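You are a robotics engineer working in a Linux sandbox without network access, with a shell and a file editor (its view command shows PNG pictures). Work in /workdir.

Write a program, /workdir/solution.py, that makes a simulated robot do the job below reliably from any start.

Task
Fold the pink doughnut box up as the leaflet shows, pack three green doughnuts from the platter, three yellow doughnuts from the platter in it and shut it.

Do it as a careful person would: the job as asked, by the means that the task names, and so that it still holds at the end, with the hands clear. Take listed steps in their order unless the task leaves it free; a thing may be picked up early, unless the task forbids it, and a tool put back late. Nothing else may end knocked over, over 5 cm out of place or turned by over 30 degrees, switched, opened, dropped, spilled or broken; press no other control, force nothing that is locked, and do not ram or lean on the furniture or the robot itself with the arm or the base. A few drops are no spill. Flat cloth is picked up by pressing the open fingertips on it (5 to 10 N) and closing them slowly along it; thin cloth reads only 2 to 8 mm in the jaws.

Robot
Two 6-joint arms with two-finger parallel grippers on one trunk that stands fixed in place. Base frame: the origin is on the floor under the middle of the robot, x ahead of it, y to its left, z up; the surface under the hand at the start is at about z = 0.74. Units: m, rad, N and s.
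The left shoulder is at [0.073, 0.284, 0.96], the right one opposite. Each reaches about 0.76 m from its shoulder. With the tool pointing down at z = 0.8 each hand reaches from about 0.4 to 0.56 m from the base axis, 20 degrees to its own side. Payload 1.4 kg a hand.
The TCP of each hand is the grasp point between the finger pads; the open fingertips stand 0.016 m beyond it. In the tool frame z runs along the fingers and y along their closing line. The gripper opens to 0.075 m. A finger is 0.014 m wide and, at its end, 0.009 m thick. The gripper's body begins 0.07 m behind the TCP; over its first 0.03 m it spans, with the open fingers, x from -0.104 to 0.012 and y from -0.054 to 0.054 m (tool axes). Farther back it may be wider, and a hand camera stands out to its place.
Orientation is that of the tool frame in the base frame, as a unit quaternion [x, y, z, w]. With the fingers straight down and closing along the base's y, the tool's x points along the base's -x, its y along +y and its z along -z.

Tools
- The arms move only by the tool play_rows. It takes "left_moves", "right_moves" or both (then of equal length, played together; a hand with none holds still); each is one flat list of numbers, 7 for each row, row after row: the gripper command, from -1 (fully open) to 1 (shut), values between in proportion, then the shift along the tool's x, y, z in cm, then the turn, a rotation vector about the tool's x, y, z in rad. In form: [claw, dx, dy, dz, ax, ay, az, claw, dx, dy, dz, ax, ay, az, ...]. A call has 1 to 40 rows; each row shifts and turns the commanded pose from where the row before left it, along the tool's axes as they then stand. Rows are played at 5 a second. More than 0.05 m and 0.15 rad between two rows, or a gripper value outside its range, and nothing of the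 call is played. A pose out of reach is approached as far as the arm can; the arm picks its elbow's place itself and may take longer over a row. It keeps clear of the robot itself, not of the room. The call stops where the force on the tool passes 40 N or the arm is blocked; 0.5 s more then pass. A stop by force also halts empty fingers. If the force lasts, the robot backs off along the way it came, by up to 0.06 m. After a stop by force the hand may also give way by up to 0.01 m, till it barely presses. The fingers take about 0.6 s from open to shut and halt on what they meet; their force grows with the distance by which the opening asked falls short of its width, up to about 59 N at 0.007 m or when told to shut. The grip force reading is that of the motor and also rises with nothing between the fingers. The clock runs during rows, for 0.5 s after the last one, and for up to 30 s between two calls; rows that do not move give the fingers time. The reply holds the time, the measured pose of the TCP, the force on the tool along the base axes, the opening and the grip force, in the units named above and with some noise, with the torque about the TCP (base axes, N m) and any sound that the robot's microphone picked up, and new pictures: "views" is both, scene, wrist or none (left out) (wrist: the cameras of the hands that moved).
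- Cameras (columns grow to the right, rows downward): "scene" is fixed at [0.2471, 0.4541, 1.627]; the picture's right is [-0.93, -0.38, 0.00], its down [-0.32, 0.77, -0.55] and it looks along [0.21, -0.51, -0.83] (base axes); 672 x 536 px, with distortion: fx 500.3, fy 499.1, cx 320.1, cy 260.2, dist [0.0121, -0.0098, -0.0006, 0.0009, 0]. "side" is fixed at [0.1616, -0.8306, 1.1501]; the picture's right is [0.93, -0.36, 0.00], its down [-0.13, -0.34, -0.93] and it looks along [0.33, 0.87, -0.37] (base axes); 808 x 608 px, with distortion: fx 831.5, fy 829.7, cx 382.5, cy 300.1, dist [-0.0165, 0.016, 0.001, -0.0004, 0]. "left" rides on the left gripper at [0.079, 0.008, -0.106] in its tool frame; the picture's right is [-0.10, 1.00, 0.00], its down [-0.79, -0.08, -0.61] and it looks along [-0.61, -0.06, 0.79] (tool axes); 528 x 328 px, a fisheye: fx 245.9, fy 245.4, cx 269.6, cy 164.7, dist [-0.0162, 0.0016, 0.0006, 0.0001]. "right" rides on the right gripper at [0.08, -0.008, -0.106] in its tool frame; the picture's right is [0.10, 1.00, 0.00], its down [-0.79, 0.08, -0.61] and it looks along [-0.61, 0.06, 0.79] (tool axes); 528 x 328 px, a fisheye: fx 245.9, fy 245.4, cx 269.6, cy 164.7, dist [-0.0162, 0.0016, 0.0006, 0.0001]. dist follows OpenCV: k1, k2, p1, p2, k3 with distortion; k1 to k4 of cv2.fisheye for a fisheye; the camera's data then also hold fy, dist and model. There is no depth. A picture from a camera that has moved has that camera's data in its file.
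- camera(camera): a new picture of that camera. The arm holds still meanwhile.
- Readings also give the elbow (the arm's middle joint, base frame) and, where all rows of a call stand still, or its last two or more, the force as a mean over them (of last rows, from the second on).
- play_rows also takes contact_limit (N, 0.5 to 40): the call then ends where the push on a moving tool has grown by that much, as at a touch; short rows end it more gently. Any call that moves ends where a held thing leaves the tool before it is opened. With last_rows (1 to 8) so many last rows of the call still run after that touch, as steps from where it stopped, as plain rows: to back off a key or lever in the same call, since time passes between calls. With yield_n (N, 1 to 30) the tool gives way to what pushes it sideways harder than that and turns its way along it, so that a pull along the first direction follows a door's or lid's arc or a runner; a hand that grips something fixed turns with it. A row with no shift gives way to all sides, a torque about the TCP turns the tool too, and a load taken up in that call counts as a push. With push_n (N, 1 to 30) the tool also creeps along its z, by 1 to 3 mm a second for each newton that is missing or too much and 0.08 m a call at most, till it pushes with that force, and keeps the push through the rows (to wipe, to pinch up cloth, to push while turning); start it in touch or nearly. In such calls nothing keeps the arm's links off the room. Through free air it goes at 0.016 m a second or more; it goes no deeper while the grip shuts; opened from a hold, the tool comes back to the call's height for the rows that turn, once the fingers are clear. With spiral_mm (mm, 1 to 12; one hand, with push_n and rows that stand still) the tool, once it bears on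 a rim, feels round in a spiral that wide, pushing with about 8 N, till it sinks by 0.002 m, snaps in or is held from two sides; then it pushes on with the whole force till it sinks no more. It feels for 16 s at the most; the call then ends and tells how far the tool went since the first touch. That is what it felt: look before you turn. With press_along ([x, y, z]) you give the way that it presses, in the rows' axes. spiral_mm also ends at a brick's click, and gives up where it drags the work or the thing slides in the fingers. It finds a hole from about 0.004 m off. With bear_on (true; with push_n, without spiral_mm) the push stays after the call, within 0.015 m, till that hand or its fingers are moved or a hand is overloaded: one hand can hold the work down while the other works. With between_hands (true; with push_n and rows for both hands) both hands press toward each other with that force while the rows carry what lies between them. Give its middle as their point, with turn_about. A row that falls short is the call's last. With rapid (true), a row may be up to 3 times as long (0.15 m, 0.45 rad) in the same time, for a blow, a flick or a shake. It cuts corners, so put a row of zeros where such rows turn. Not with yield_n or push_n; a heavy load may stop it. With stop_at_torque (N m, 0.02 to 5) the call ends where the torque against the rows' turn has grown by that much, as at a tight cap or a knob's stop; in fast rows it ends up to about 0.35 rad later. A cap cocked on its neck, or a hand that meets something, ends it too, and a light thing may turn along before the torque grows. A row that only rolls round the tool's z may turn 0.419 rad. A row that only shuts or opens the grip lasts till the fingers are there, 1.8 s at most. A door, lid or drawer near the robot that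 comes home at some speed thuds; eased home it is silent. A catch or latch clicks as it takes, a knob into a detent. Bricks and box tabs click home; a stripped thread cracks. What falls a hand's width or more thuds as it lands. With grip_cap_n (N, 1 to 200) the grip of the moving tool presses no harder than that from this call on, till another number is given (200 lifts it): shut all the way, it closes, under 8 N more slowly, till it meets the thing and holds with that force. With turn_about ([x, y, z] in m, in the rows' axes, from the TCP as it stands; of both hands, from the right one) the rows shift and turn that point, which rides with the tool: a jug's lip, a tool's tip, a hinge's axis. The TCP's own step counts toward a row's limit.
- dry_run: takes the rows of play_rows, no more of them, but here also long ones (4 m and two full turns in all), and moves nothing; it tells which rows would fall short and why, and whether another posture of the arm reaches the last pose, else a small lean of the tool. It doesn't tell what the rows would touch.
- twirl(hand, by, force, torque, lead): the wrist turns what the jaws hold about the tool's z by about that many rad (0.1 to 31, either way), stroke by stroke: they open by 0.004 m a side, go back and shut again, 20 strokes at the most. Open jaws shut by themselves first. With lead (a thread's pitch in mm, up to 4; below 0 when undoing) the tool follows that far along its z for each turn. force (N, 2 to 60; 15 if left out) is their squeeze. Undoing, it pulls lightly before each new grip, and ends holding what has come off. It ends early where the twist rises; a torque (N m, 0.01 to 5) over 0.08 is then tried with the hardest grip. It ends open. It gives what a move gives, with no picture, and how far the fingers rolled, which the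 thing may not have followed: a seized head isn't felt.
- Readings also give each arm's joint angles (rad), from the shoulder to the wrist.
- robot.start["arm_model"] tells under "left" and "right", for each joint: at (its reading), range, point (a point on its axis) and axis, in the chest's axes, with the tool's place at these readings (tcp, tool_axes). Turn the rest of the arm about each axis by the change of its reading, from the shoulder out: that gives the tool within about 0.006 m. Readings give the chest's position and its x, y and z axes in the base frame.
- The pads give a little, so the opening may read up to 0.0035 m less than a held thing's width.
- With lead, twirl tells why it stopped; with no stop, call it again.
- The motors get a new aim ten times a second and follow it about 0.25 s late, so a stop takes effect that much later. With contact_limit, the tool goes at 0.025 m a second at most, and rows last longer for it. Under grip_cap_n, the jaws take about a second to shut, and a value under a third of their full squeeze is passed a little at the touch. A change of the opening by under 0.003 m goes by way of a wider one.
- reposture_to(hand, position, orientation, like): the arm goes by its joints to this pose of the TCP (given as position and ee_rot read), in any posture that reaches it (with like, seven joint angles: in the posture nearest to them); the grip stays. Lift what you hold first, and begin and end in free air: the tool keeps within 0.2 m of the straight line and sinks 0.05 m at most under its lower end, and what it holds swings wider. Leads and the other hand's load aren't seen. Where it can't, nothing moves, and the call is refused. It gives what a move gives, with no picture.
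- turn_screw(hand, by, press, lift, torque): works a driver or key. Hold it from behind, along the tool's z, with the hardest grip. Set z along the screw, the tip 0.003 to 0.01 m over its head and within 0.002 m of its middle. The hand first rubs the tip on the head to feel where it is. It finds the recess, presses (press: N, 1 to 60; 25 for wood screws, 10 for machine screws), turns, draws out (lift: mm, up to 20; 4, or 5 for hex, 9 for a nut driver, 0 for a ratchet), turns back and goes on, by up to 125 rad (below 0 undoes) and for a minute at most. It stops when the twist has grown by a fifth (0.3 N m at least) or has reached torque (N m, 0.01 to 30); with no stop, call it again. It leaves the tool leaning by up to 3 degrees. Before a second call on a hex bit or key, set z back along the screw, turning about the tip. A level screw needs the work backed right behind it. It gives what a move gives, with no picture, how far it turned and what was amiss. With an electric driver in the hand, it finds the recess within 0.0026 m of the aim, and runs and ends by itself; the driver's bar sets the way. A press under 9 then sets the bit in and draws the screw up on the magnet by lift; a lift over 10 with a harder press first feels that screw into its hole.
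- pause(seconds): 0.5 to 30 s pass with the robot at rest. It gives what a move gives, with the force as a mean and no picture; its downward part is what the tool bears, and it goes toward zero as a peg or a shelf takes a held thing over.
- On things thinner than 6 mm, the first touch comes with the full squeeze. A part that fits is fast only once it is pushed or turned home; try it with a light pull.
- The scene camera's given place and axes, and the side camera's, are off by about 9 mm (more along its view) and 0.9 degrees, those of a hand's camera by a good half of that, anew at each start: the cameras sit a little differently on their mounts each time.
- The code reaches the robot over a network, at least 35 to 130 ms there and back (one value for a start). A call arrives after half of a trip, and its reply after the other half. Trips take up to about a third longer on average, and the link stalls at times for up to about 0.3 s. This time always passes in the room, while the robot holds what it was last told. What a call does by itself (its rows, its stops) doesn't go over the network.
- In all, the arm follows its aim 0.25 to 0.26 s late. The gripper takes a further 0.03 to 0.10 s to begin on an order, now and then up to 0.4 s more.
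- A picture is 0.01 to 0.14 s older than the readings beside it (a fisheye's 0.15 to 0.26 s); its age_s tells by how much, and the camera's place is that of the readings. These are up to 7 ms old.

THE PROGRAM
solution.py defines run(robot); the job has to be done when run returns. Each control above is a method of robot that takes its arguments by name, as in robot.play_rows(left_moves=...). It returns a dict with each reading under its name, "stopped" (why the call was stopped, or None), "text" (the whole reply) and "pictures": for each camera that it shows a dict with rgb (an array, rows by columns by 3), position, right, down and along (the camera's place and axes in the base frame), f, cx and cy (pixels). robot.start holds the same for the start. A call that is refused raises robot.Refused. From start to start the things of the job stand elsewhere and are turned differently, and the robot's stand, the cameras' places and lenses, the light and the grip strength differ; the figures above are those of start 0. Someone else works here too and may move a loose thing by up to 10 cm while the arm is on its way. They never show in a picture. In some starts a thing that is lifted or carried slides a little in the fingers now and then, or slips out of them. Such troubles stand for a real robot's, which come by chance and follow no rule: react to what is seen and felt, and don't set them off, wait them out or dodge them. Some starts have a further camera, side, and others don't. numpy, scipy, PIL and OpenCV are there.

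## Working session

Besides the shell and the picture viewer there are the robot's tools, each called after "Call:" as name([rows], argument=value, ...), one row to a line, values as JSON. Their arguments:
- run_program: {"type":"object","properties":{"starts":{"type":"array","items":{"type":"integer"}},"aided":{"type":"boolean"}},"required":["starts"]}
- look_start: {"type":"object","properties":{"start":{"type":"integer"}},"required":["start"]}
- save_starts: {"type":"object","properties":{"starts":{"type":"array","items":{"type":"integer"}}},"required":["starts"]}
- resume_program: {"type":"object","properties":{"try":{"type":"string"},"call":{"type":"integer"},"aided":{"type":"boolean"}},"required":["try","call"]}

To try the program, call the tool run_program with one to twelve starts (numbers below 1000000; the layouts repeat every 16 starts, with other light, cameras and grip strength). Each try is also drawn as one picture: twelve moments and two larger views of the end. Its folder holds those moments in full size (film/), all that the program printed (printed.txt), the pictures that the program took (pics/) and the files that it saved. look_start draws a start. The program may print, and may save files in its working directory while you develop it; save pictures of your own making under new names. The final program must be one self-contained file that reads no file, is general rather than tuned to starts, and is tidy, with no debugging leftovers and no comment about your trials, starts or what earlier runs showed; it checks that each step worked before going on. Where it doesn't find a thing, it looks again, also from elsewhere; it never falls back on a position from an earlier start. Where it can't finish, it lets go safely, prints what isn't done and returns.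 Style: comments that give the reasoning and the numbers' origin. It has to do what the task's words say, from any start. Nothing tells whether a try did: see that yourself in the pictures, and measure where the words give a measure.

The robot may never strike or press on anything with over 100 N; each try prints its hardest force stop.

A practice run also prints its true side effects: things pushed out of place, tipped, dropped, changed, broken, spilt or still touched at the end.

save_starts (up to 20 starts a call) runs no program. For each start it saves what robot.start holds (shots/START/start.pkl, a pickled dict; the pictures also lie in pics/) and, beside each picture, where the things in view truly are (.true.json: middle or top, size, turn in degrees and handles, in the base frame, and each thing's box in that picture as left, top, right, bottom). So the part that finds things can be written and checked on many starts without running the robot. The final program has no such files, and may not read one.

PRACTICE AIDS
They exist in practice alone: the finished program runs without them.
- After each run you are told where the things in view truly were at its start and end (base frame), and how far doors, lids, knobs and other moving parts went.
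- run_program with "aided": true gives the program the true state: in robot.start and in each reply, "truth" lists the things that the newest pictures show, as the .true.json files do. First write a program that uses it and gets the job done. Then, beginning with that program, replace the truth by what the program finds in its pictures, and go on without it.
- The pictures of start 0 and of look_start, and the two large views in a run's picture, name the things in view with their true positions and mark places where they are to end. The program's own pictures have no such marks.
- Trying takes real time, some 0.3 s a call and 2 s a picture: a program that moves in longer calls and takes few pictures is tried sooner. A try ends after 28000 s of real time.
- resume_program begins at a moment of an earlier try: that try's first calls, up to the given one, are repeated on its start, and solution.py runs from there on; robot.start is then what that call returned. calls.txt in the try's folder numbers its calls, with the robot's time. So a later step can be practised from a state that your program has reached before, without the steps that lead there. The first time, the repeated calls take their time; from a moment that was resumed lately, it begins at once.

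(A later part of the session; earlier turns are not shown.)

```bash
cd /workdir; cat src/*.py
```

```text
import cv2
import numpy as np
from scipy.ndimage import map_coordinates
from scipy.spatial.transform import Rotation

TABLE = 0.74  # height of the table top, as given; refined when the arms are calibrated
UP = np.array([0.0, 0.0, 1.0])


class Failed(Exception):
    """A step could not be done; the text says which."""


# ----------------------------------------------------------------------------- geometry

def rot(v):
    return cv2.Rodrigues(np.asarray(v, float))[0]


def rotvec(R):
    return cv2.Rodrigues(np.ascontiguousarray(R))[0].ravel()


def pose(p=(0, 0, 0), R=np.eye(3)):
    T = np.eye(4)
    T[:3, :3], T[:3, 3] = R, p
    return T


def inv(T):
    return pose(-T[:3, :3].T @ T[:3, 3], T[:3, :3].T)


def nudge(x):
    """Pose from a shift and a rotation vector."""
    return pose(x[:3], rot(x[3:6]))


def on_table(x, y, yaw, z=0.0):
    return pose((x, y, z), rot((0, 0, yaw)))


def apply(T, P):
    return np.asarray(P, float) @ T[:3, :3].T + T[:3, 3]


def unit(v):
    return v / (np.linalg.norm(v, axis=-1, keepdims=True) + 1e-12)


def turn_about(point, axis, angle):
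    R = rot(np.asarray(axis) * angle)
    return pose(point - R @ point, R)


def blend(A, B, t):
    R = A[:3, :3] @ rot(t * rotvec(A[:3, :3].T @ B[:3, :3]))
    return pose(A[:3, 3] + t * (B[:3, 3] - A[:3, 3]), R)


def hand_down(yaw=0.0, lean=0.0, towards=0.0):
    """Fingers down, turned by yaw, then pointing `lean` off the vertical to the heading `towards` (degrees).
    At yaw 0 the hand camera looks along +x and the jaws close along y."""
    yaw, lean, towards = np.radians([yaw, lean, towards])
    return rot(lean * np.array([np.sin(towards), -np.cos(towards), 0])) @ rot((0, 0, yaw)) @ np.diag([-1.0, 1, -1])


def placed(p, R, point=(0, 0, 0.015)):
    """Tool pose that puts `point` of the tool (by default the fingertips' middle) at p."""
    return pose(np.asarray(p, float) - R @ np.asarray(point, float), R)


def jacobian(f, x, step=1e-5):
    r = f(x)
    return r, np.array([(f(x + step * e) - r) / step for e in np.eye(len(x))]).T


# ----------------------------------------------------------------------------- the box
# Box frame: origin on the table under the middle of the bottom, y towards the lid, x to the far side.
# All sizes were measured on pictures of the flat blank. The card is 3 mm thick and hinges at half of that.

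CARD = 0.003


def mirrored(half):
    return half + [(-x, y) for x, y in half[::-1]]


def panel_table():
    """name: (parent, a point of the hinge, direction from the hinge out along the panel, outline)."""
    table = {
        "bottom": (None, (0, 0), (0, 1), mirrored([(0.109, -0.082), (0.109, 0.081)])),
        "front wall": ("bottom", (0, -0.082), (0, -1), mirrored([(0.108, -0.131), (0.108, -0.082)])),
        "wall top": ("front wall", (0, -0.131), (0, -1), mirrored([(0.106, -0.138), (0.107, -0.131)])),
        "inner wall": ("wall top", (0, -0.138), (0, -1), mirrored([(0.1032, -0.1832), (0.106, -0.138)])),
        "back wall": ("bottom", (0, 0.081), (0, 1), mirrored([(0.108, 0.081), (0.108, 0.131)])),
        "lid": ("back wall", (0, 0.131), (0, 1), mirrored([(0.104, 0.131), (0.104, 0.283)])),
        "lid flap": ("lid", (0, 0.283), (0, 1), mirrored([(0.1003, 0.283), (0.0879, 0.3255)])),
    }
    ear = [(0.110, 0.079), (0.155, 0.079), (0.155, 0.1178), (0.1455, 0.1364), (0.110, 0.1364)]
    wing = [(0.104, 0.133), (0.1161, 0.1404), (0.127, 0.1515), (0.1367, 0.1657), (0.1453, 0.1833),
            (0.1453, 0.2622), (0.104, 0.2787)]
    side = [(0.109, -0.078), (0.1577, -0.078), (0.1577, 0.078), (0.109, 0.078)]
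    for name, sx in (("far", 1), ("near", -1)):
        table[name + " side"] = ("bottom", (sx * 0.109, 0), (sx, 0), [(sx * x, y) for x, y in side[::sx]])
        table[name + " wing"] = ("lid", (sx * 0.104, 0.22), (sx, 0), [(sx * x, y) for x, y in wing[::sx]])
        for end, sy in (("front", -1), ("back", 1)):
            table[f"{name} {end} ear"] = (name + " side", (sx * 0.132, sy * 0.079), (0, sy),
                                          [(sx * x, sy * y) for x, y in ear[::sx * sy]])
    return table


class Panel:
    def __init__(self, parent, hinge, out, outline):
        self.parent = parent
        self.hinge = np.array([*hinge, CARD / 2])
        self.out = np.array([*out, 0.0])
        self.axis = np.cross(self.out, UP)  # a positive turn about it raises the panel
        self.outline = np.array([(x, y, CARD / 2) for x, y in outline])  # anticlockwise
        self.normals = unit(np.cross(np.roll(self.outline, -1, 0) - self.outline, UP))
        self.length = ((self.outline - self.hinge) @ self.out).max()
        # Points for the edge search, every 6 mm, leaving out the corners.
        points, normals = [], []
        for a, b, n in zip(self.outline, np.roll(self.outline, -1, 0), self.normals):
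            size = np.linalg.norm(b - a)
            count = int((size - 0.006) / 0.006)
            for k in range(count):
                points.append(a + (b - a) * (0.003 + (k + 0.5) / count * (size - 0.006)) / size)
                normals.append(n)
        self.points, self.point_normals = np.array(points), np.array(normals)


PANELS = {name: Panel(*entry) for name, entry in panel_table().items()}
HINGES = [name for name in PANELS if name != "bottom"]


class Box:
    """What is known of the box: its place on the table and each crease's angle (degrees, 0 = flat)."""

    def __init__(self, place, z=TABLE):
        self.place = np.array(place, float)  # x, y, yaw
        self.z = z
        self.angle = dict.fromkeys(HINGES, 0.0)

    def copy(self):
        twin = Box(self.place, self.z)
        twin.angle = dict(self.angle)
        return twin

    @property
    def T(self):
        return on_table(*self.place, self.z)

    def frames(self):
        """For each panel the pose that carries its points from the flat blank to the world."""
        frames = {"bottom": self.T}
        for name in HINGES:
            p = PANELS[name]
            frames[name] = frames[p.parent] @ turn_about(p.hinge, p.axis, np.radians(self.angle[name]))
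        return frames


def first_hit(frames, eye, rays):
    """Distance along each ray to the nearest panel (inf if none) and that panel's index."""
    best, which = np.full(len(rays), np.inf), np.full(len(rays), -1)
    for k, (name, p) in enumerate(PANELS.items()):
        back = inv(frames[name])
        o, d = apply(back, eye), rays @ back[:3, :3].T
        t = (CARD / 2 - o[2]) / np.where(np.abs(d[:, 2]) < 1e-9, 1e-9, d[:, 2])
        inside = ((o + t[:, None] * d) @ p.normals.T - (p.outline * p.normals).sum(1)).max(1) < 0.0005
        hit = inside & (t > 0) & (t < best)
        best[hit], which[hit] = t[hit], k
    return best, which


# ----------------------------------------------------------------------------- pictures

class View:
    """One picture with its lens and the camera's pose T (columns: right, down, along, place)."""

    def __init__(self, picture):
        self.rgb = np.asarray(picture["rgb"])
        self.T = pose(picture["position"], np.array([picture[k] for k in ("right", "down", "along")]).T)
        self.focal = np.array([picture["f"], picture.get("fy", picture["f"])])
        self.centre = np.array([picture["cx"], picture["cy"]])
        self.dist = np.array(picture.get("dist", [0] * 5), float)
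        self.fisheye = picture.get("model") == "fisheye"
        smooth = cv2.GaussianBlur(self.rgb.astype(np.float32), (0, 0), 0.7)
        self.light = smooth.mean(2)
        # Red against green tells the card from the grey table whatever the brightness.
        self.pink = (smooth[..., 0] - smooth[..., 1]) / (smooth[..., 0] + smooth[..., 1] + 30)
        self.smooth = smooth

    def project(self, P, T=None):
        T = self.T if T is None else T
        x, y, z = np.moveaxis((P - T[:3, 3]) @ T[:3, :3], -1, 0)
        k = self.dist
        if self.fisheye:
            r = np.hypot(x, y) + 1e-12
            t = np.arctan2(r, z)
            scale = t * np.polyval([*k[3::-1], 1], t * t) / r
            u, v = x * scale, y * scale
        else:
            a, b = x / np.maximum(z, 1e-3), y / np.maximum(z, 1e-3)
            r2 = np.minimum(a * a + b * b, 1.5)
            scale = 1 + r2 * (k[0] + r2 * (k[1] + r2 * k[4]))
            u = a * scale + 2 * k[2] * a * b + k[3] * (r2 + 2 * a * a)
            v = b * scale + k[2] * (r2 + 2 * b * b) + 2 * k[3] * a * b
        return np.stack([u, v], -1) * self.focal + self.centre

    def rays(self, uv, T=None):
        T = self.T if T is None else T
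        p = (np.asarray(uv, float) - self.centre) / self.focal
        r = np.linalg.norm(p, axis=-1, keepdims=True) + 1e-12
        if self.fisheye:
            t = r
            for _ in range(3):
                t = r / np.polyval([*self.dist[3::-1], 1], t * t)
            d = np.concatenate([p / r * np.sin(t), np.cos(t)], -1)
        else:
            d = np.concatenate([p / (1 + r * r * (self.dist[0] + r * r * self.dist[1])), np.ones_like(r)], -1)
        return unit(d) @ T[:3, :3].T

    @staticmethod
    def sample(image, uv, outside=0.0):
        return map_coordinates(image, [uv[..., 1], uv[..., 0]], order=1, cval=outside)

    def fingertips(self, expected):
        """Pixel of each dark finger's end near where it is expected, or NaN where the ground is too dark."""
        found = np.full((2, 2), np.nan)
        grey = self.rgb.astype(np.float32).mean(2)
        for i, (u, v) in enumerate(expected.astype(int) - 18):
            patch = cv2.resize(grey[v:v + 48, u:u + 36], None, fx=4, fy=4, interpolation=cv2.INTER_CUBIC)
            dark, bright = np.percentile(patch, [3, 60])
            if bright - dark < 35:
                continue
            _, labels, stats, _ = cv2.connectedComponentsWithStats((patch < (dark + bright) / 2).astype(np.uint8))
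            rows, cols = np.nonzero(labels == 1 + stats[1:, cv2.CC_STAT_AREA].argmax())
            if rows.min() > 2:
                found[i] = u + (cols[rows < rows.min() + 4].mean() + 0.5) / 4 - 0.5, v + rows.min() / 4 - 0.5
        return found


def card_mask(view):
    """+1 where the picture shows pink card, -1 where it shows something else, 0 where it is too dark to tell."""
    r, g, b = np.moveaxis(view.smooth, -1, 0)
    lit = view.light > 0.33 * np.percentile(view.light, 80)
    grey = np.median(view.pink[lit & (view.pink < np.percentile(view.pink[lit], 50))])
    # Icing and dough are reddish too, but lack blue.
    card = (view.pink > grey + 0.07) & (b > 0.72 * g)
    return np.where(lit, np.where(card, 1.0, -1.0), 0.0).astype(np.float32)


def find_blank(view, z=TABLE):
    """Place of the flat blank, by sliding its outline over the picture as seen from above, and the match (0..1)."""
    cell, half = 0.005, 72
    xs, ys = np.arange(-0.15, 1.0, cell), np.arange(-0.5, 0.95, cell)
    ground = np.stack([*np.meshgrid(xs, ys, indexing="ij"), np.full((len(xs), len(ys)), z)], -1)
    seen = view.sample(card_mask(view), view.project(ground)).astype(np.float32)
    best = (-1.0, None)
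    for yaw in np.radians(np.arange(-180, 180, 4)):
        shape = np.zeros((2 * half + 1,) * 2, np.uint8)
        for p in PANELS.values():
            cv2.fillPoly(shape, [np.round(apply(on_table(0, 0, yaw), p.outline)[:, 1::-1] / cell + half).astype(int)], 1)
        rim = cv2.dilate(shape, np.ones((9, 9), np.uint8)) - shape
        score = cv2.matchTemplate(seen, shape / np.float32(2 * shape.sum()) - rim / np.float32(2 * rim.sum()), cv2.TM_CCORR)
        i, j = np.unravel_index(score.argmax(), score.shape)
        if score[i, j] > best[0]:
            best = (float(score[i, j]), (xs[i + half], ys[j + half], yaw))
    return best[1], best[0]


class Outline:
    """The stretches of the box's edges that a camera should see against the background, and where it does."""

    def __init__(self, view, T, box, reach):
        frames, eye = box.frames(), T[:3, 3]
        names, local, world, outward = [], [], [], []
        for name, p in PANELS.items():
            # The colour ends at the rim of whichever face is turned to the camera.
            face = np.sign(apply(inv(frames[name]), eye)[2] - CARD / 2)
            points = p.points + UP * face * CARD / 3
            names += [name] * len(points)
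            local.append(points)
            world.append(apply(frames[name], points))
            outward.append(p.point_normals @ frames[name][:3, :3].T)
        local, world, outward = map(np.concatenate, (local, world, outward))
        along = np.concatenate([np.cross(frames[n][:3, 2], p.point_normals @ frames[n][:3, :3].T) for n, p in PANELS.items()])
        uv = view.project(world, T)
        tangent = unit(view.project(world + 0.001 * along, T) - uv)
        normal = np.c_[tangent[:, 1], -tangent[:, 0]]
        normal *= np.sign(((view.project(world + 0.001 * outward, T) - uv) * normal).sum(1))[:, None]
        free = [np.isinf(first_hit(frames, eye, view.rays(uv + k * normal, T))[0]) for k in (-4, 4)]
        size = np.array(view.rgb.shape[1::-1])
        keep = ~free[0] & free[1] & (uv > 4).all(1) & (uv < size - 5).all(1)
        uv, normal = uv[keep], normal[keep]

        steps = np.arange(-reach - 3, reach + 3.01, 0.5)
        line = uv[:, None] + normal[:, None] * steps[None, :, None]
        pink, light = view.sample(view.pink, line, np.nan), view.sample(view.light, line)
        drop = np.nan_to_num(pink[:, :-6] - pink[:, 6:])
        dark = 0.33 * np.percentile(view.light, 80)  # fingers and arms
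        drop[np.minimum(light[:, :-6], light[:, 6:]) < dark] = 0
        k, i = np.clip(drop.argmax(1), 1, drop.shape[1] - 2), np.arange(len(uv))
        a, b, c = drop[i, k - 1], drop[i, k], drop[i, k + 1]
        offset = steps[k + 3] + 0.5 * np.clip(0.5 * (a - c) / np.minimum(a - 2 * b + c, -1e-6), -1, 1)
        found = (b > 0.04) & (light[i, np.minimum(k + 9, len(steps) - 1)] > dark)
        self.expected = int((light[:, len(steps) // 2 - 6:len(steps) // 2 + 7].min(1) > dark).sum())
        self.view, self.normal = view, normal[found]
        self.uv = (uv + normal * offset[:, None])[found]
        self.local, self.names = local[keep][found], np.array(names)[keep][found]
        self.groups = {name: self.names == name for name in set(self.names)}

    def misfit(self, T, frames):
        """Pixels by which each stretch of the model lies off the edge found."""
        world = np.empty_like(self.local)
        for name, members in self.groups.items():
            world[members] = apply(frames[name], self.local[members])
        return ((self.view.project(world, T) - self.uv) * self.normal).sum(1)


def locate_camera(view, box, reaches):
    """Camera pose that lays the box's outline on the picture, its covariance, and the share of the outline met."""
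    T, frames = view.T, box.frames()
    for reach in reaches:
        outline = Outline(view, T, box, reach)
        if len(outline.uv) < 25:
            return T, None, 0.0
        for _ in range(3):
            r, J = jacobian(lambda x: outline.misfit(T @ nudge(x), frames), np.zeros(6))
< truncated lines 331-405 >
...ICAL.copy()
        self.asked, self.adrift = OPEN, False
        self.read(start)
        self.restart()

    def read(self, reply):
        self.q = np.array(reply[self.hand + "_joint angles"])[JOINTS]
        self.width, self.squeeze = reply[self.hand + "_grip_width"], reply[self.hand + "_grasp_force"]

    def restart(self):
        """After a stop the robot commands the pose that the arm has."""
        self.aim, self.command = self.q.copy(), self.q.copy()
        self.lead, self.wrench = np.zeros(6), np.zeros(6)

    def chain(self, q):
        """Tool pose, and a point and the axis of each joint, as the motors reckon them."""
        T, points, axes = np.eye(4), np.empty((6, 3)), np.empty((6, 3))
        for i in range(6):
            points[i], axes[i] = T[:3, :3] @ self.points[i] + T[:3, 3], T[:3, :3] @ self.axes[i]
            T = T @ turn_about(self.points[i], self.axes[i], q[i] - self.zero[i])
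        return T @ self.home, points, axes

    def torques(self, q, wrench):
        T, points, axes = self.chain(q)
        return np.cross(axes, T[:3, 3] - points) @ wrench[:3] + axes @ wrench[3:]

    def weight(self, q):
        """Gravity's torque on the joints, from rough masses of the links (kg)."""
        T, P, A = self.chain(q)
        centres = np.array([(P[1] + P[2]) / 2, (P[2] + P[3]) / 2, (P[3] + P[4]) / 2, P[5], P[5] + 0.05 * T[:3, 2]])
        masses = np.triu(np.ones((6, 5)), -1) * [1.2, 1.0, 0.45, 0.4, 0.7]
        moments = masses @ centres - masses.sum(1)[:, None] * P
        return -9.81 * (moments[:, 1] * A[:, 0] - moments[:, 0] * A[:, 1])

    def error(self, q, wrench=np.zeros(6), fitted=None):
        """What the joints' true angles differ by from their readings."""
        fitted = self.fitted if fitted is None else fitted
        return fitted[:6] + fitted[6:12] * (self.weight(q) - self.torques(q, wrench))

    def pose(self, q=None):
        """Where the tool truly is now, or would be at the readings q."""
        q = self.q if q is None else q
        return self.chain(q + self.error(q, self.wrench))[0]

    def camera(self, q):
        return self.pose(q) @ self.mount @ nudge(self.fitted[12:])

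    def solve(self, T, q=None, wrench=np.zeros(6)):
        """Readings at which the tool truly has the pose T, and the miss (m) left by the joints' limits."""
        q = self.guess(T) if q is None else q
        low, high = self.range[:, 0] + 0.02, self.range[:, 1] - 0.02
        for i in range(25):
            if i < 3 or i % 4 == 0:
                error = self.error(q, wrench)
            now, points, axes = self.chain(q + error)
            miss = np.r_[T[:3, 3] - now[:3, 3], 0.2 * rotvec(T[:3, :3] @ now[:3, :3].T)]
            if np.linalg.norm(miss) < 5e-5:
                break
            J = np.r_[np.cross(axes, now[:3, 3] - points).T, 0.2 * axes.T]
            change = np.linalg.solve(J.T @ J + 1e-4 * np.eye(6), J.T @ miss)
            J[:, ((q <= low) & (change < 0)) | ((q >= high) & (change > 0))] = 0
            change = np.linalg.solve(J.T @ J + 1e-4 * np.eye(6), J.T @ miss)
            q = np.clip(q + change * min(1, 0.4 / (np.abs(change).max() + 1e-9)), low, high)
        return q, np.linalg.norm(miss)

    def guess(self, T):
        """An elbow-up posture that faces the pose, to start the solver from."""
        heading = np.arctan2(*(T[:3, 3] - 0.15 * T[:3, 2] - self.points[0])[1::-1])
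        q = np.array([-heading, 0.7, 1.2, 1.1, np.pi / 2, 0.0])
        level = self.chain(q)[0]
        q[5] = np.clip(np.arctan2(level[:3, 1] @ T[:3, 0], level[:3, 0] @ T[:3, 0]) * (self.axes[5] @ self.home[:3, 2]),
                       *self.range[5])
        return q

    def row(self, q, wrench):
        """The row that leads the joints to q. They are springs with friction, so the command runs ahead."""
        self.lead = np.clip(self.lead + 3 * (q - self.aim), -FRICTION, FRICTION)
        command = q + self.lead + self.torques(q, wrench) / STIFFNESS
        command = np.clip(command, self.range[:, 0] + 0.004, self.range[:, 1] - 0.004)
        rows, before = [], self.chain(self.command)[0]
        after = self.chain(command)[0]
        change = inv(before) @ after
        count = int(max(np.linalg.norm(change[:3, 3]) / 0.049, np.linalg.norm(rotvec(change[:3, :3])) / 0.148)) + 1
        for k in range(count):
            change = inv(blend(before, after, k / count)) @ blend(before, after, (k + 1) / count)
            rows.append([1 - 2 * self.asked / OPEN, *(100 * change[:3, 3]), *rotvec(change[:3, :3])])
        self.aim, self.command, self.wrench = q, command, wrench
        return rows

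    def rows_to(self, q):
        """Rows for a move through free air, straight in the joints, so that none meets its limit."""
        begin, A, B = self.aim, self.chain(self.aim)[0], self.chain(q)[0]
        count = int(max(np.linalg.norm(A[:3, 3] - B[:3, 3]) / 0.035, np.linalg.norm(rotvec(A[:3, :3].T @ B[:3, :3])) / 0.12,
                        np.abs(q - begin).max() / 0.14)) + 1
        return [r for k in range(count) for r in self.row(begin + (q - begin) * (k + 1) / count, np.zeros(6))]

    def rows_along(self, steps, pace):
        """Rows through the steps in straight lines, `pace` metres a row."""
        rows, A = [], self.pose(self.aim)
        for step in steps:
            before = self.wrench
            count = int(max(np.linalg.norm(step.T[:3, 3] - A[:3, 3]) / pace, np.linalg.norm(step.wrench - before) / 5,
                            np.linalg.norm(rotvec(A[:3, :3].T @ step.T[:3, :3])) / 0.12)) + 1
            # The opening changes in one go, since a change under 3 mm would loosen the jaws on the way.
            if step.width is not None:
                self.asked = float(np.clip(step.width, 0, OPEN))
            for k in range(1, count + 1):
                wrench = before + (step.wrench - before) * k / count
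                rows += self.row(self.solve(blend(A, step.T, k / count), self.aim, wrench)[0], wrench)
            A = step.T
        return rows

    def force(self):
        """Force on the fingertips, reckoned from how far the joints lag behind their command."""
        T, points, axes = self.chain(self.q)
        doubt = np.array([0.5, 1.2, 1.2, 0.08, 0.08, 0.07])  # N m of friction
        J = np.cross(axes, apply(T, (0, 0, 0.015)) - points)
        return np.linalg.lstsq(J / doubt[:, None], (self.q - self.command) * STIFFNESS / doubt, rcond=None)[0]


# ----------------------------------------------------------------------------- the robot as a whole

class Rig:
    """Both arms with their cameras, and what is known of the box."""

    def __init__(self, robot):
        self.robot, self.reply = robot, robot.start
        self.left, self.right = Arm("left", robot.start), Arm("right", robot.start)
        self.box = None

    def send(self, rows, rest=1, picture=False, **options):
        """Play rows (per arm), then stand still for `rest` rows. True if all of them were played."""
        count = max(len(r) for r in rows.values()) + rest
        for arm, own in rows.items():
            own += [[1 - 2 * arm.asked / OPEN] + [0] * 6] * (count - len(own))
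        for first in range(0, count, 40):
            moves = {arm.hand + "_moves": [float(x) for row in own[first:first + 40] for x in row] for arm, own in rows.items()}
            self.reply = self.robot.play_rows(**moves, views="wrist" if picture and first + 40 >= count else "none", **options)
            self.left.read(self.reply)
            self.right.read(self.reply)
            if self.reply["stopped"] or "as far as the arm can" in self.reply["text"]:
                for arm in rows:
                    arm.restart()
                    arm.adrift = True
                return False
        return True

    def resync(self, arm):
        """Rows are relative, and a stop leaves the command known only roughly: in free air, name it outright."""
        if arm.adrift:
            T = arm.chain(arm.command)[0]
            try:
                self.reply = self.robot.reposture_to(hand=arm.hand, position=T[:3, 3].tolist(), like=np.insert(arm.q, 2, 0).tolist(),
                                                     orientation=Rotation.from_matrix(T[:3, :3]).as_quat().tolist())
            except self.robot.Refused:
                return
            arm.read(self.reply)
            arm.aim, arm.lead, arm.adrift = arm.q.copy(), np.zeros(6), False

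    def move(self, arm, steps, pace=0.02, **options):
        return self.send({arm: arm.rows_along(steps, pace)}, **options)

    def swing(self, arm, *postures, **options):
        return self.send({arm: [row for q in postures for row in arm.rows_to(q)]}, **options)

    def view(self, arm):
        """A hand camera's picture, with the camera where calibration puts it."""
        pictures = self.reply.get("pictures") or {}
        if arm.hand not in pictures:
            pictures = self.robot.camera(camera=arm.hand)["pictures"]
        view = View(pictures[arm.hand])
        view.T, view.arm, view.q, view.width = arm.camera(arm.q), arm, arm.q.copy(), arm.width
        return view

    # ---- calibration

    def calibrate(self):
        """Find the blank and use it as a target: its outline tells where a hand camera truly is."""
        left, right = self.left, self.right
        self.park = {left: left.solve(placed((0.27, 0.30, 0.94), hand_down(0)))[0],
                     right: right.solve(placed((0.27, -0.32, 0.94), hand_down(0)))[0]}
        self.send({arm: arm.rows_to(q) for arm, q in self.park.items()})
        self.sightings = []
        for y in (0.2, 0.35, 0.05):
            self.swing(left, left.solve(placed((0.27, y, 0.95), hand_down(0)))[0], rest=2, picture=True)
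            view = self.view(left)
            place, match = find_blank(view)
            if match > 0.4:
                self.box = Box(place)
                if self.sight(view, (30, 20, 12, 8, 5, 3, 3)):
                    break
        else:
            raise Failed("the flat box was not found")
        # Heading of the camera, distance and height of the fingertips from the spot looked at, lean and its heading.
        for arm, plan in ((left, ((60, 0.10, 0.15, 20, 120), (100, 0.12, 0.10, 0, 0), (10, 0.05, 0.08, 30, 0),
                                  (-50, 0.10, 0.14, 25, -120), (-85, 0.14, 0.10, 0, 0), (-20, -0.03, 0.12, 10, 30))),
                          (right, ((70, 0.27, 0.17, 5, 40), (110, 0.20, 0.10, 30, 130), (50, 0.20, 0.12, 30, 10),
                                   (90, 0.16, 0.08, 10, 50)))):
            for heading, distance, height, lean, towards in plan:
                spot = apply(self.box.T, (0, 0.06 if arm is left else 0, height))
                p = spot - distance * np.array([np.cos(np.radians(heading)), np.sin(np.radians(heading)), 0])
                offset = p[:2] - arm.points[0, :2]
                p[:2] = arm.points[0, :2] + unit(offset) * np.clip(np.linalg.norm(offset), 0.24, 0.46)
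                p[0] = np.clip(p[0], 0.27, self.box.place[0] + 0.06)
                self.swing(arm, arm.solve(placed(p, hand_down(heading, lean, towards)))[0], rest=2, picture=True)
                self.sight(self.view(arm), (30, 20, 12, 8, 5, 3, 3))
            self.swing(arm, self.park[arm])

    def sight(self, view, reaches):
        """Add a picture of the flat blank to the calibration and fit that anew."""
        T, doubt, share = locate_camera(view, self.box, reaches)
        if share < 0.6:
            place, match = find_blank(view, self.box.z)
            trial = Box(place, self.box.z)
            T, doubt, share = locate_camera(view, trial, reaches)
            T = self.box.T @ inv(trial.T) @ T
        if share < 0.6:
            return False
        arm = view.arm
        tips = np.array([(0.0059, side * (view.width / 2 + 0.0016), 0.0149) for side in (-1, 1)])  # their visible ends
        seen = view.fingertips(view.project(tips, arm.mount))
        # The arm model itself is good to about a millimetre and 0.2 degrees.
        weight = np.linalg.cholesky(np.linalg.inv(doubt + np.diag([0.0007] * 3 + [0.003] * 3) ** 2)).T
        self.sightings.append((view, inv(self.box.T) @ T, weight, arm.weight(view.q), tips, seen))
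        arms = (self.left, self.right)

        def misfit(x):
            fitted = {a: TYPICAL + SPREAD * x[4 + 18 * k:22 + 18 * k] for k, a in enumerate(arms)}
            blank, out = on_table(*x[:3], TABLE + 0.003 * x[3]), [x[3:]]
            for v, measured, w, load, ends, pixels in self.sightings:
                f = fitted[v.arm]
                mount = v.arm.mount @ nudge(f[12:])
                off = inv(blank @ measured) @ v.arm.chain(v.q + f[:6] + f[6:12] * load)[0] @ mount
                out += [w @ np.r_[off[:3, 3], rotvec(off[:3, :3])], np.nan_to_num(v.project(ends, mount) - pixels).ravel() / 0.7]
            return np.concatenate(out)

        x = np.r_[self.box.place, (self.box.z - TABLE) / 0.003, np.concatenate([(a.fitted - TYPICAL) / SPREAD for a in arms])]
        for softness in (100, 10, 3, 2):
            r, J = jacobian(misfit, x)
            w = 1 / (1 + (r / softness) ** 2)
            x = x - np.linalg.solve(J.T @ (J * w[:, None]), J.T @ (w * r))
        self.box.place, self.box.z = x[:3], TABLE + 0.003 * x[3]
        for k, a in enumerate(arms):
            a.fitted = TYPICAL + SPREAD * x[4 + 18 * k:22 + 18 * k]
        self.residual = misfit(x)[37:].reshape(-1, 10)
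        return True


# ----------------------------------------------------------------------------- folding a flap that lies on the table

class Crease:
    """A hinge as seen along its axis, at one spot: `out` points along the unfolded panel, `up` to where it folds."""

    def __init__(self, box, name, along=0.0, side=1):
        panel = PANELS[name]
        frame = box.frames()[panel.parent]
        self.name, self.length, self.side = name, panel.length, side
        self.origin = apply(frame, panel.hinge + along * panel.axis)
        self.out, self.up, self.axis = (frame[:3, :3] @ v for v in (panel.out, UP, panel.axis))

    def point(self, out, up):
        return self.origin + out * self.out + up * self.up

    def turned(self, angle, along, off=0.0):
        """The point of the panel, folded by `angle`, that lies `along` from the hinge and `off` over its middle."""
        c, s = np.cos(np.radians(angle)), np.sin(np.radians(angle))
        return self.point(along * c - off * s, along * s + off * c)

    def hand(self, roll):
        """Jaws across the hinge; a positive roll raises the outer finger. `side` tells which finger that is."""
        y = self.side * self.out
        return rot(np.radians(roll) * self.axis) @ np.array([np.cross(y, -self.up), y, -self.up]).T

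    def by_inner(self, p, roll, width):
        return placed(p, self.hand(roll), (0, -self.side * width / 2, 0.015))

    def by_outer(self, p, roll, width, depth=0.0):
        return placed(p, self.hand(roll), (0, self.side * width / 2, 0.015 - depth))
```

```bash
cd /workdir; cat dev/dbg.py dev/mock2.py dev/ld.py dev/z.py build.sh; ls runs | tail -20; ls start0/pics; ls shots/0 shots/0/pics
```

```text
import pickle,os,time
np.set_printoptions(precision=3,suppress=True,linewidth=170)
NAMES={'left side':'near side','right side':'far side','left front ear':'near front ear','right front ear':'far front ear','left back ear':'near back ear','right back ear':'far back ear','left lid wing':'near wing','right lid wing':'far wing'}
def ini(n): return ''.join(w[0] for w in n.split()) if n!='lid' else 'lid'
def truth(g,reply=None):
    out={}
    for t in (reply or g.reply).get('truth',[]):
        n=t['name'].replace('pink doughnut box ','');n=NAMES.get(n,n)
        if 'now' in t: out[n]=t['now']
        if n=='pink doughnut box': out['box']=(t['centre'],t['yaw'],t['tilt'])
    return out
def mm(v): return str((np.array(v)*1e3).round().astype(int).tolist()).replace(' ','')
def log(g,tag,*arms):
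    o=f'{g.robot.n} {tag}';B=inv(g.box.T)
    for a in arms:
        T=B@a.pose();D=B@a.pose(a.aim);tip=apply(T,(0,0,0.015))
        o+=f" {a.hand[0]}{mm(tip)} e{mm(tip-apply(D,(0,0,0.015)))} r{mm(np.degrees(rotvec(T[:3,:3]@D[:3,:3].T))/1e3)} F{mm(B[:3,:3]@a.force()/1e3)} R{np.linalg.norm(g.reply.get(a.hand+'_contact_force',0)):.0f} w{a.width*1e3:.1f} g{a.squeeze:.0f}"
    t=truth(g)
    if 'box' in t: o+=f" box{mm(apply(B,t['box'][0]))}y{t['box'][1]-np.degrees(g.box.place[2]):.0f}t{t['box'][2]}"
    last=g.__dict__.setdefault('last',{})
    for k,v in t.items():
        if k!='box' and abs(v-last.get(k,0))>1.5: o+=f' {ini(k)}={v:.0f}';last[k]=v
    print(o)
class Spy:
    def __init__(s,robot,n=0): s.r=robot;s.n=n;s.start=robot.start;s.Refused=robot.Refused;s.g=None
    def __getattr__(s,k):
        f=getattr(s.r,k)
        def call(**kw):
            r=f(**kw);s.n+=1
            for l in r['text'].split('\n'):
                if l and not l.startswith(('stops so','clock','left_','right_','chest','head','left joints allow','right joints allow','camera','picture','taken')): print('  TXT',s.n,l[:170])
            return r
        return call
def save(g,name=None):
    r=g.robot;g.robot=None;s=g.__dict__.pop('sightings',None);rep=g.reply;g.reply=None
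    def plain(o): return {k:v for k,v in o.__dict__.items()}
    pickle.dump(dict(n=r.n,left=plain(g.left),right=plain(g.right),box=plain(g.box),park=(g.park[g.left],g.park[g.right]),rest={k:v for k,v in g.__dict__.items() if k not in('left','right','box','park','robot','reply') and isinstance(v,(int,float,str,np.ndarray,list,tuple,dict,type(None)))}),open(f'state{r.n}.pkl','wb'))
    g.robot=r;g.reply=rep
    if s is not None: g.sightings=s
    print('saved',r.n,name or '')
def restore(cls,robot,run,n):
    d=pickle.load(open(f'/workdir/runs/{run}/state{n}.pkl','rb'));g=cls.__new__(cls);g.__dict__.update(d['rest'])
    g.robot=Spy(robot,n);g.reply=robot.start
    for h in('left','right'):
        a=Arm.__new__(Arm);a.adrift=False;a.__dict__.update(d[h]);setattr(g,h,a)
        if robot.start.get(h+'_joint angles'): a.read(robot.start)
    g.box=Box.__new__(Box);g.box.__dict__.update(d['box']);g.park={g.left:d['park'][0],g.right:d['park'][1]}
    return g
"""offline run against a stand-in robot: catches python errors and prints plans"""
import sys,os,runpy,pickle,numpy as np
S=(0,runpy.run_path('/workdir/solution.py'))[1];G=S['run'].__globals__
st=pickle.load(open(f'/workdir/shots/{sys.argv[1]}/start.pkl','rb'))
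class Mock:
    class Refused(Exception): pass
    def __init__(s): s.start={k:v for k,v in st.items() if 'joint' not in k};s.r=dict(st,text='')
    def play_rows(s,**k):
        for h in('left','right'):
            for r in np.reshape(k.get(h+'_moves',[]),(-1,7)):
                if np.linalg.norm(r[1:4])>5 or np.linalg.norm(r[4:])>0.15 or abs(r[0])>1: print('MOCK bad row',r)
        return dict(s.r)
    def pause(s,**k): return dict(s.r)
    def camera(s,**k): return dict(st,text='')
def read(self,reply): self.q=self.aim.copy();self.width=max(self.asked,0.003);self.squeeze=0
G['Arm'].read=read
def look(g,arm,free={},tag='',**k):
    for n in free:
        if g.box.angle[n]<5: g.box.angle[n]=18
G['look']=look;G['log']=G['full']=lambda *a:None;G['peek']=lambda *a:{};G['MOCK']=True
dr=G['drive'];G['drive']=lambda r,st,state=None:dr(r,st,state or ('052_start14',14))
os.makedirs('/tmp/mock_start0',exist_ok=True);os.chdir('/tmp/mock_start0')
S['run'](Mock())
import runpy,pickle,numpy as np
G=runpy.run_path('/workdir/solution.py')['run'].__globals__
globals().update({k:v for k,v in G.items() if not k.startswith('__')})
class _R:
    Refused=Exception;start={}
def state(run,n): return restore(Rig,_R(),run,n)
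import sys,glob,cv2,numpy as np
from mont import mont
# z.py run cam cols scale [x0 y0 x1 y1] [first:last:step]
run,cam,cols,sc=sys.argv[1],sys.argv[2],int(sys.argv[3]),float(sys.argv[4])
a=sys.argv[5:];sl=slice(None)
if a and ':' in a[-1]: sl=slice(*[int(x) if x else None for x in a.pop().split(':')])
fs=[f for f in sorted(glob.glob(f'/workdir/runs/{run}/pics/*_{cam}.png')) if '/000_' not in f][sl]
ims=[cv2.imread(f) for f in fs]
if a: x0,y0,x1,y1=map(int,a);ims=[i[y0:y1,x0:x1] for i in ims]
mont(ims,'/workdir/view/a.png',cols,sc,[f.split('/')[-1][:3] for f in fs])
#!/bin/bash
# build.sh exp.py -> solution.py with debug helpers ; build.sh -> final
cd /workdir
if [ -n "$1" ]; then cat src/[a-y]_*.py dev/dbg.py exp/common.py $1 > solution.py; else cat src/[a-z]_*.py > solution.py; fi
python3 -m py_compile solution.py
057_start14
058_start14
059_start14
059_start28
060_start14
061_start14
062_start14
063_start14
064_start14
065_start14
066_start14
067_start14
068_start14
069_start14
070_start14
071_start14
072_start14
073_start14
074_start14
075_start14
000_left.json
000_left.png
000_right.json
000_right.png
000_scene.json
000_scene.png
000_side.json
000_side.png
shots/0:
pics
start.pkl

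shots/0/pics:
000_left.json
000_left.png
000_left.true.json
000_right.json
000_right.png
000_right.true.json
000_scene.json
000_scene.png
000_scene.true.json
000_side.json
000_side.png
000_side.true.json
```

Call:
resume_program(try="067_start14", call=229, aided=true)

```text
start 14: the program ran to its end; ended at 1054 s after 130 calls; force stops 1, the hardest at 40 N; side effects: none; picture: runs/076_start14/film.png
truly, at the start (base frame, m): pink doughnut box middle [0.449, 0.243, 0.741], turned -5.0 degrees; green doughnut middle [0.445, -0.131, 0.755], turned -69.0 degrees; pink doughnut box inside top [0.449, 0.245, 0.743], turned -5.0 degrees; green doughnut middle [0.385, -0.039, 0.755], turned 78.0 degrees; green doughnut middle [0.537, -0.07, 0.755], turned 2.0 degrees; yellow doughnut middle [0.522, -0.147, 0.755], turned 73.0 degrees; yellow doughnut middle [0.369, -0.115, 0.755], turned 149.0 degrees; yellow doughnut middle [0.461, -0.055, 0.755], turned -140.0 degrees; pink doughnut box left front ear middle [0.307, 0.148, 0.741], turned to -0.0 degrees (shut 90.0, open 0.0); pink doughnut box left side middle [0.316, 0.255, 0.741], turned to 0.0 degrees (shut 90.0, open 0.0); pink doughnut box front wall middle [0.44, 0.138, 0.741], turned to -0.0 degrees (shut 90.0, open 0.0); pink doughnut box wall top middle [0.437, 0.11, 0.741], turned to -0.0 degrees (shut 90.0, open 0.0); pink doughnut box inner wall middle [0.435, 0.083, 0.741], turned to -0.0 degrees (shut 90.0, open 0.0); platter middle [0.453, -0.093, 0.746], turned -102.0 degrees; pink doughnut box left back ear middle [0.326, 0.361, 0.741], turned to 0.0 degrees (shut 90.0, open 0.0); pink doughnut box back wall middle [0.459, 0.349, 0.741], turned to -0.0 degrees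 (shut 90.0, open 0.0)
truly, at the end (base frame, m): pink doughnut box middle [0.373, 0.162, 0.741], turned -2.0 degrees; green doughnut middle [0.445, -0.131, 0.755], turned -69.0 degrees; pink doughnut box inside top [0.373, 0.164, 0.743], turned -2.0 degrees; green doughnut middle [0.385, -0.039, 0.755], turned 78.0 degrees; green doughnut middle [0.537, -0.07, 0.755], turned 2.0 degrees; yellow doughnut middle [0.522, -0.147, 0.755], turned 73.0 degrees; yellow doughnut middle [0.369, -0.115, 0.755], turned 149.0 degrees; yellow doughnut middle [0.461, -0.055, 0.755], turned -140.0 degrees; pink doughnut box wall top middle [0.371, 0.083, 0.791], turned to 80.5 degrees (shut 90.0, open 0.0); pink doughnut box front wall middle [0.371, 0.08, 0.766], turned to 89.5 degrees (shut 90.0, open 0.0); pink doughnut box inner wall middle [0.371, 0.087, 0.768], turned to 98.6 degrees (shut 90.0, open 0.0); pink doughnut box lid flap middle [0.371, 0.091, 0.764], turned to 85.8 degrees (shut 90.0, open 0.0); pink doughnut box right front ear middle [0.451, 0.081, 0.766], turned to 89.6 degrees (shut 90.0, open 0.0); pink doughnut box left front ear middle [0.291, 0.086, 0.766], turned to 89.6 degrees (shut 90.0, open 0.0); platter middle [0.453, -0.093, 0.746], turned -102.0 degrees; pink doughnut box lid middle [0.373, 0.168, 0.787], turned to 94.1 degrees (shut 90.0, open 0.0)
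truly, parts that move: pink doughnut box left front ear turns from 90 (shut) to 0 (open) degrees: -0 at the start, -32.7 to 133.2 on the way, 89.6 at the end; pink doughnut box left side turns from 90 (shut) to 0 (open) degrees: 0 at the start, 0 to 149.2 on the way, 88.7 at the end; pink doughnut box front wall turns from 90 (shut) to 0 (open) degrees: -0 at the start, -0 to 91.8 on the way, 89.5 at the end; pink doughnut box wall top turns from 90 (shut) to 0 (open) degrees: -0 at the start, -0 to 97.8 on the way, 80.5 at the end; pink doughnut box inner wall turns from 90 (shut) to 0 (open) degrees: -0 at the start, -0 to 108.8 on the way, 98.6 at the end; pink doughnut box left back ear turns from 90 (shut) to 0 (open) degrees: 0 at the start, -33.2 to 143.8 on the way, 84.9 at the end; pink doughnut box back wall turns from 90 (shut) to 0 (open) degrees: -0 at the start, -1.5 to 88.4 on the way, 88.4 at the end; pink doughnut box left lid wing turns from 90 (shut) to 0 (open) degrees: 0 at the start, 0 to 138.6 on the way, 87.3 at the end
state ([0.458, 0.167, 0.742], 20.0, 0) {'fw': 90, 'wt': 79, 'iw': 100, 'fs': 90, 'ffe': 90, 'fbe': 61, 'ns': 89, 'nfe': 90, 'nbe': 82}
carry [-1,-1,3] 
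twist fbe -1 l88 m0.5 e[3,0,4] [w2 g51 F9] top141.0 y1  => 82.5 moved [-2,-2,-6]
saved 246 
pinch nw -1 m0.4 e7 [w54 g13 F14] [w32 g14 F12]  => 18.5
fold nw -1 m0.1 d20 18>140 [w2 g7 F3]  => 81.9
saved 258 
carry [-10,-1,3] 
pinch fw -1 m0.4 e-1 [w64 g12 F18] [w0 g14 F10]  => 11.1
pinch fw -1 m0.3 e-1 [w65 g10 F18] [w35 g6 F11]  => 19.7
fold fw -1 m0.5 d0 20>140 [w3 g10 F3]  => 83.1
pinch lf 1 m0.5 e2 [w61 g7 F17] [w4 g0 F6]  => 14.5
pinch lf 1 m0.5 e1 [w58 g8 F17] [w34 g17 F9]  => 16.9
fold lf 1 m0.8 d0 17>130 [w2 g12 F2]  => 76.5
carry [-4,1,4] 
saved 300 
308 let l[29,236,158] e[-1,1,1] r[0,0,0] F[0,1,-3] R1 w39.8 g0 box[2,11,1]y-0t0 lf=77 bw=17
313 r90 l[-1,62,181] e[-1,-2,0] r[-1,0,0] F[0,2,1] R3 w0.1 g39 r[-50,-4,9] e[-3,2,1] r[0,0,0] F[0,-1,14] R17 w0.1 g39 box[-5,6,1]y1t0 lid=12 nbe=90
317 end l[-4,232,208] e[-3,0,1] r[0,0,0] F[0,0,0] R3 w0.1 g39 box[-5,6,1]y1t0 nbe=85 lid=0
saved 317 
  TXT 319 heard: click, click
319 seat r[1,-83,53] e[-4,-9,4] r[-2,1,0] F[2,2,12] R15 w0.1 g39 box[-5,7,1]y2t0 wt=80 iw=99
326 c0 l[-1,91,180] e[-1,0,0] r[0,0,0] F[0,2,0] R3 w0.1 g39 box[-6,2,2]y1t0 lid=5 fw=83
329 c20 l[0,44,164] e[0,-4,0] r[-1,0,0] F[0,2,3] R4 w0.1 g39 box[-6,2,1]y1t0 lid=20
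332 c40 l[0,12,135] e[0,-3,-4] r[-1,1,0] F[0,2,6] R3 w0.1 g40 box[-6,2,1]y1t0 lid=40
335 c55 l[0,-9,112] e[0,-2,-3] r[-1,0,0] F[1,2,5] R3 w0.1 g40 box[-6,2,1]y1t0 lid=56 fw=86
339 c68 l[-2,-26,92] e[-2,0,-5] r[0,0,0] F[1,2,5] R2 w0.1 g39 box[-7,-4,1]y1t0 lid=68
342 tuck r[3,-69,69] e[3,1,-1] r[0,0,0] F[0,-5,1] R4 w0.1 g39 box[-8,-2,1]y1t0 lf=116
345 c80 l[-2,-32,78] e[-2,9,1] r[2,1,0] F[0,4,9] R8 w0.1 g39 box[-8,-4,1]y1t0 lf=120 lid=76
348 c90 l[-5,-42,51] e[-5,0,-6] r[0,1,0] F[0,2,10] R10 w0.1 g40 box[-10,-14,1]y-1t0 lid=94 lf=86 bw=88
351 up l[-2,79,226] e[0,2,0] r[0,0,0] F[0,0,0] R4 w0.1 g39 box[-10,-14,1]y-1t0
355 later box[-10,-14,1]y-1t0
359 later box[-10,-14,1]y-1t0
saved 359
```

View /workdir/runs/076_start14/film.png

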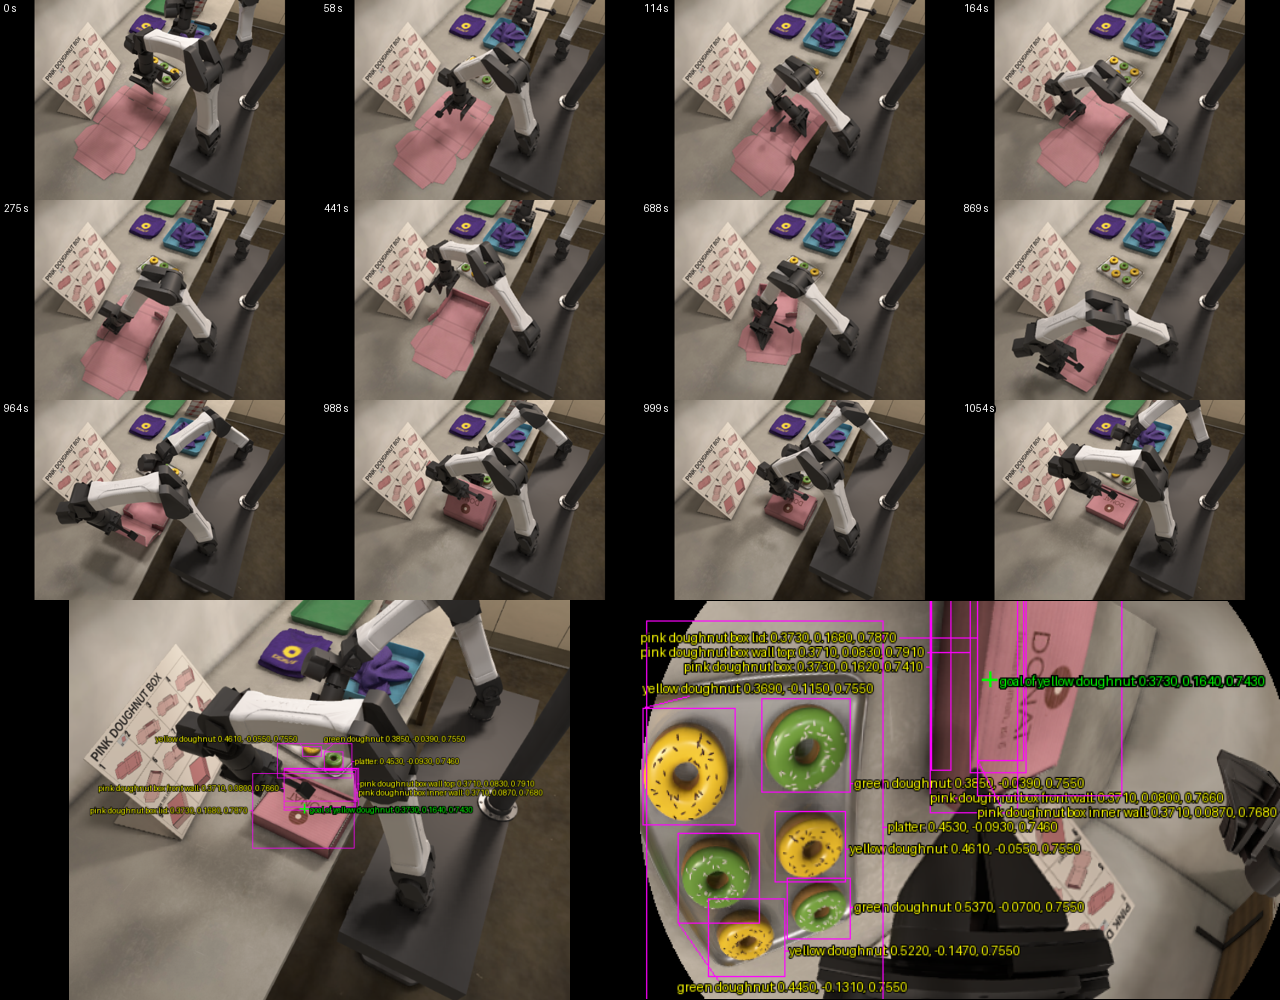

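```bash
cd /workdir
sed -n 150,200p src/c_view.py; sed -n 1,40p src/d_arm.py; cat runs/076_start14/printed.txt | tail -5; ls runs/076_start14 runs/076_start14/film
```

```text
    for reach in reaches:
        outline = Outline(view, T, box, reach)
        if len(outline.uv) < 25:
            return T, None, 0.0
        for _ in range(3):
            r, J = jacobian(lambda x: outline.misfit(T @ nudge(x), frames), np.zeros(6))
            w = 1 / (1 + (r / (0.15 * reach)) ** 2)
            normal = J.T @ (J * w[:, None])
            T = T @ nudge(-np.linalg.solve(normal + np.diag([1e4] * 3 + [1e3] * 3) * reach / 3, J.T @ (w * r)))
    # Neighbouring edge points err together, hence a whole pixel of doubt for each.
    return T, np.linalg.inv(normal + 1e-3 * np.eye(6)), (np.abs(r) < 1).sum() / max(outline.expected, 1)


def track(views, box, free, reaches=(14, 8, 5, 3)):
    """Fit the box's place and the creases in `free` (name: doubt in degrees) to the views.
    Returns the new box, the share of its outline that was met, and the doubt left in each free angle."""
    names, count = list(free), len(views)
    # A calibrated hand camera is good to about a millimetre and 0.2 degrees.
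    spread = np.r_[0.02, 0.02, 0.1, [free[n] for n in names], ([0.001] * 3 + [0.003] * 3) * count]
    x = np.zeros(len(spread))

    def state(x):
        change, trial = x * spread, box.copy()
        trial.place = box.place + change[:3]
        for name, d in zip(names, change[3:]):
            trial.angle[name] += d
        return trial, [v.T @ nudge(d) for v, d in zip(views, change[3 + len(names):].reshape(-1, 6))]

    def misfit(x):
        trial, cameras = state(x)
        frames = trial.frames()
        return np.concatenate([o.misfit(T, frames) for o, T in zip(outlines, cameras)])

    for reach in reaches:
        trial, cameras = state(x)
        outlines = [Outline(v, T, trial, reach) for v, T in zip(views, cameras)]
        if sum(len(o.uv) for o in outlines) < 20:
            return box, 0.0, dict(free)
        for _ in range(2):
            r, J = jacobian(misfit, x, 1e-3)
            w = 1 / (1 + (r / (0.2 * reach)) ** 2) / (0.4 * reach) ** 2
            normal = J.T @ (J * w[:, None]) + np.eye(len(x))
            x = x - np.linalg.solve(normal, J.T @ (w * r) + x)
    doubt = np.sqrt(np.diag(np.linalg.inv(normal))) * spread
    share = (np.abs(misfit(x)) < 1.2).sum() / max(sum(o.expected for o in outlines), 1)
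    return state(x)[0], share, dict(zip(names, doubt[3:]))


# ----------------------------------------------------------------------------- the arms

JOINTS = [0, 1, 3, 4, 5, 6]  # the third reading is a dummy
# N m per rad of lag, and the lag (rad) that dry friction leaves, both measured by pressing on the table.
STIFFNESS = np.array([80.0, 80, 80, 10, 10, 10])
FRICTION = np.array([0.004, 0.013, 0.011, 0.008, 0.007, 0.006])
OPEN = 0.075
# What calibration may find, as typical value and spread: 6 zero offsets of the joints (rad),
# their give under load (rad per N m), and shift and turn of the camera on its mount.
TYPICAL = np.r_[np.zeros(6), 0, 0.0015, 0.0005, 0.005, 0.005, 0, np.zeros(6)]
SPREAD = np.r_[[0.04] * 6, 1e-5, 0.0006, 0.0006, 0.003, 0.003, 1e-5, [0.004] * 3, [0.006] * 3]


class Step:
    """A pose for the tool, with the opening to ask for and a force (N) to exert at a point, in the world's axes."""

    def __init__(self, T, width=None, force=(0, 0, 0), point=None):
        self.T, self.width = T, width
        force = np.asarray(force, float)
        lever = np.zeros(3) if point is None else point - T[:3, 3]
        self.wrench = np.r_[force, np.cross(lever, force)]


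class Arm:
    def __init__(self, hand, start):
        self.hand = hand
        model, chest = start["arm_model"][hand], np.array(start["chest position"])
        self.zero, self.range = np.array(model["at"])[JOINTS], np.array(model["range"])[JOINTS]
        self.points, self.axes = np.array(model["point"])[JOINTS] + chest, unit(np.array(model["axis"])[JOINTS])
        U, _, V = np.linalg.svd(np.array(model["tool_axes"]).T)
        self.home = pose(np.array(model["tcp"]) + chest, U @ V)
        self.mount = inv(self.home) @ View(start["pictures"][hand]).T
        self.fitted = TYPICAL.copy()
        self.asked, self.adrift = OPEN, False
        self.read(start)
        self.restart()

    def read(self, reply):
        self.q = np.array(reply[self.hand + "_joint angles"])[JOINTS]
        self.width, self.squeeze = reply[self.hand + "_grip_width"], reply[self.hand + "_grasp_force"]
348 c90 l[-5,-42,51] e[-5,0,-6] r[0,1,0] F[0,2,10] R10 w0.1 g40 box[-10,-14,1]y-1t0 lid=94 lf=86 bw=88
351 up l[-2,79,226] e[0,2,0] r[0,0,0] F[0,0,0] R4 w0.1 g39 box[-10,-14,1]y-1t0
355 later box[-10,-14,1]y-1t0
359 later box[-10,-14,1]y-1t0
saved 359 
runs/076_start14:
calls.txt
film
film.png
pics
printed.txt
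solution.py
state246.pkl
state258.pkl
state300.pkl
state317.pkl
state359.pkl

runs/076_start14/film:
00_0s.png
01_58s.png
02_114s.png
03_164s.png
04_275s.png
05_441s.png
06_688s.png
07_869s.png
08_964s.png
09_988s.png
10_999s.png
11_1054s.png
```

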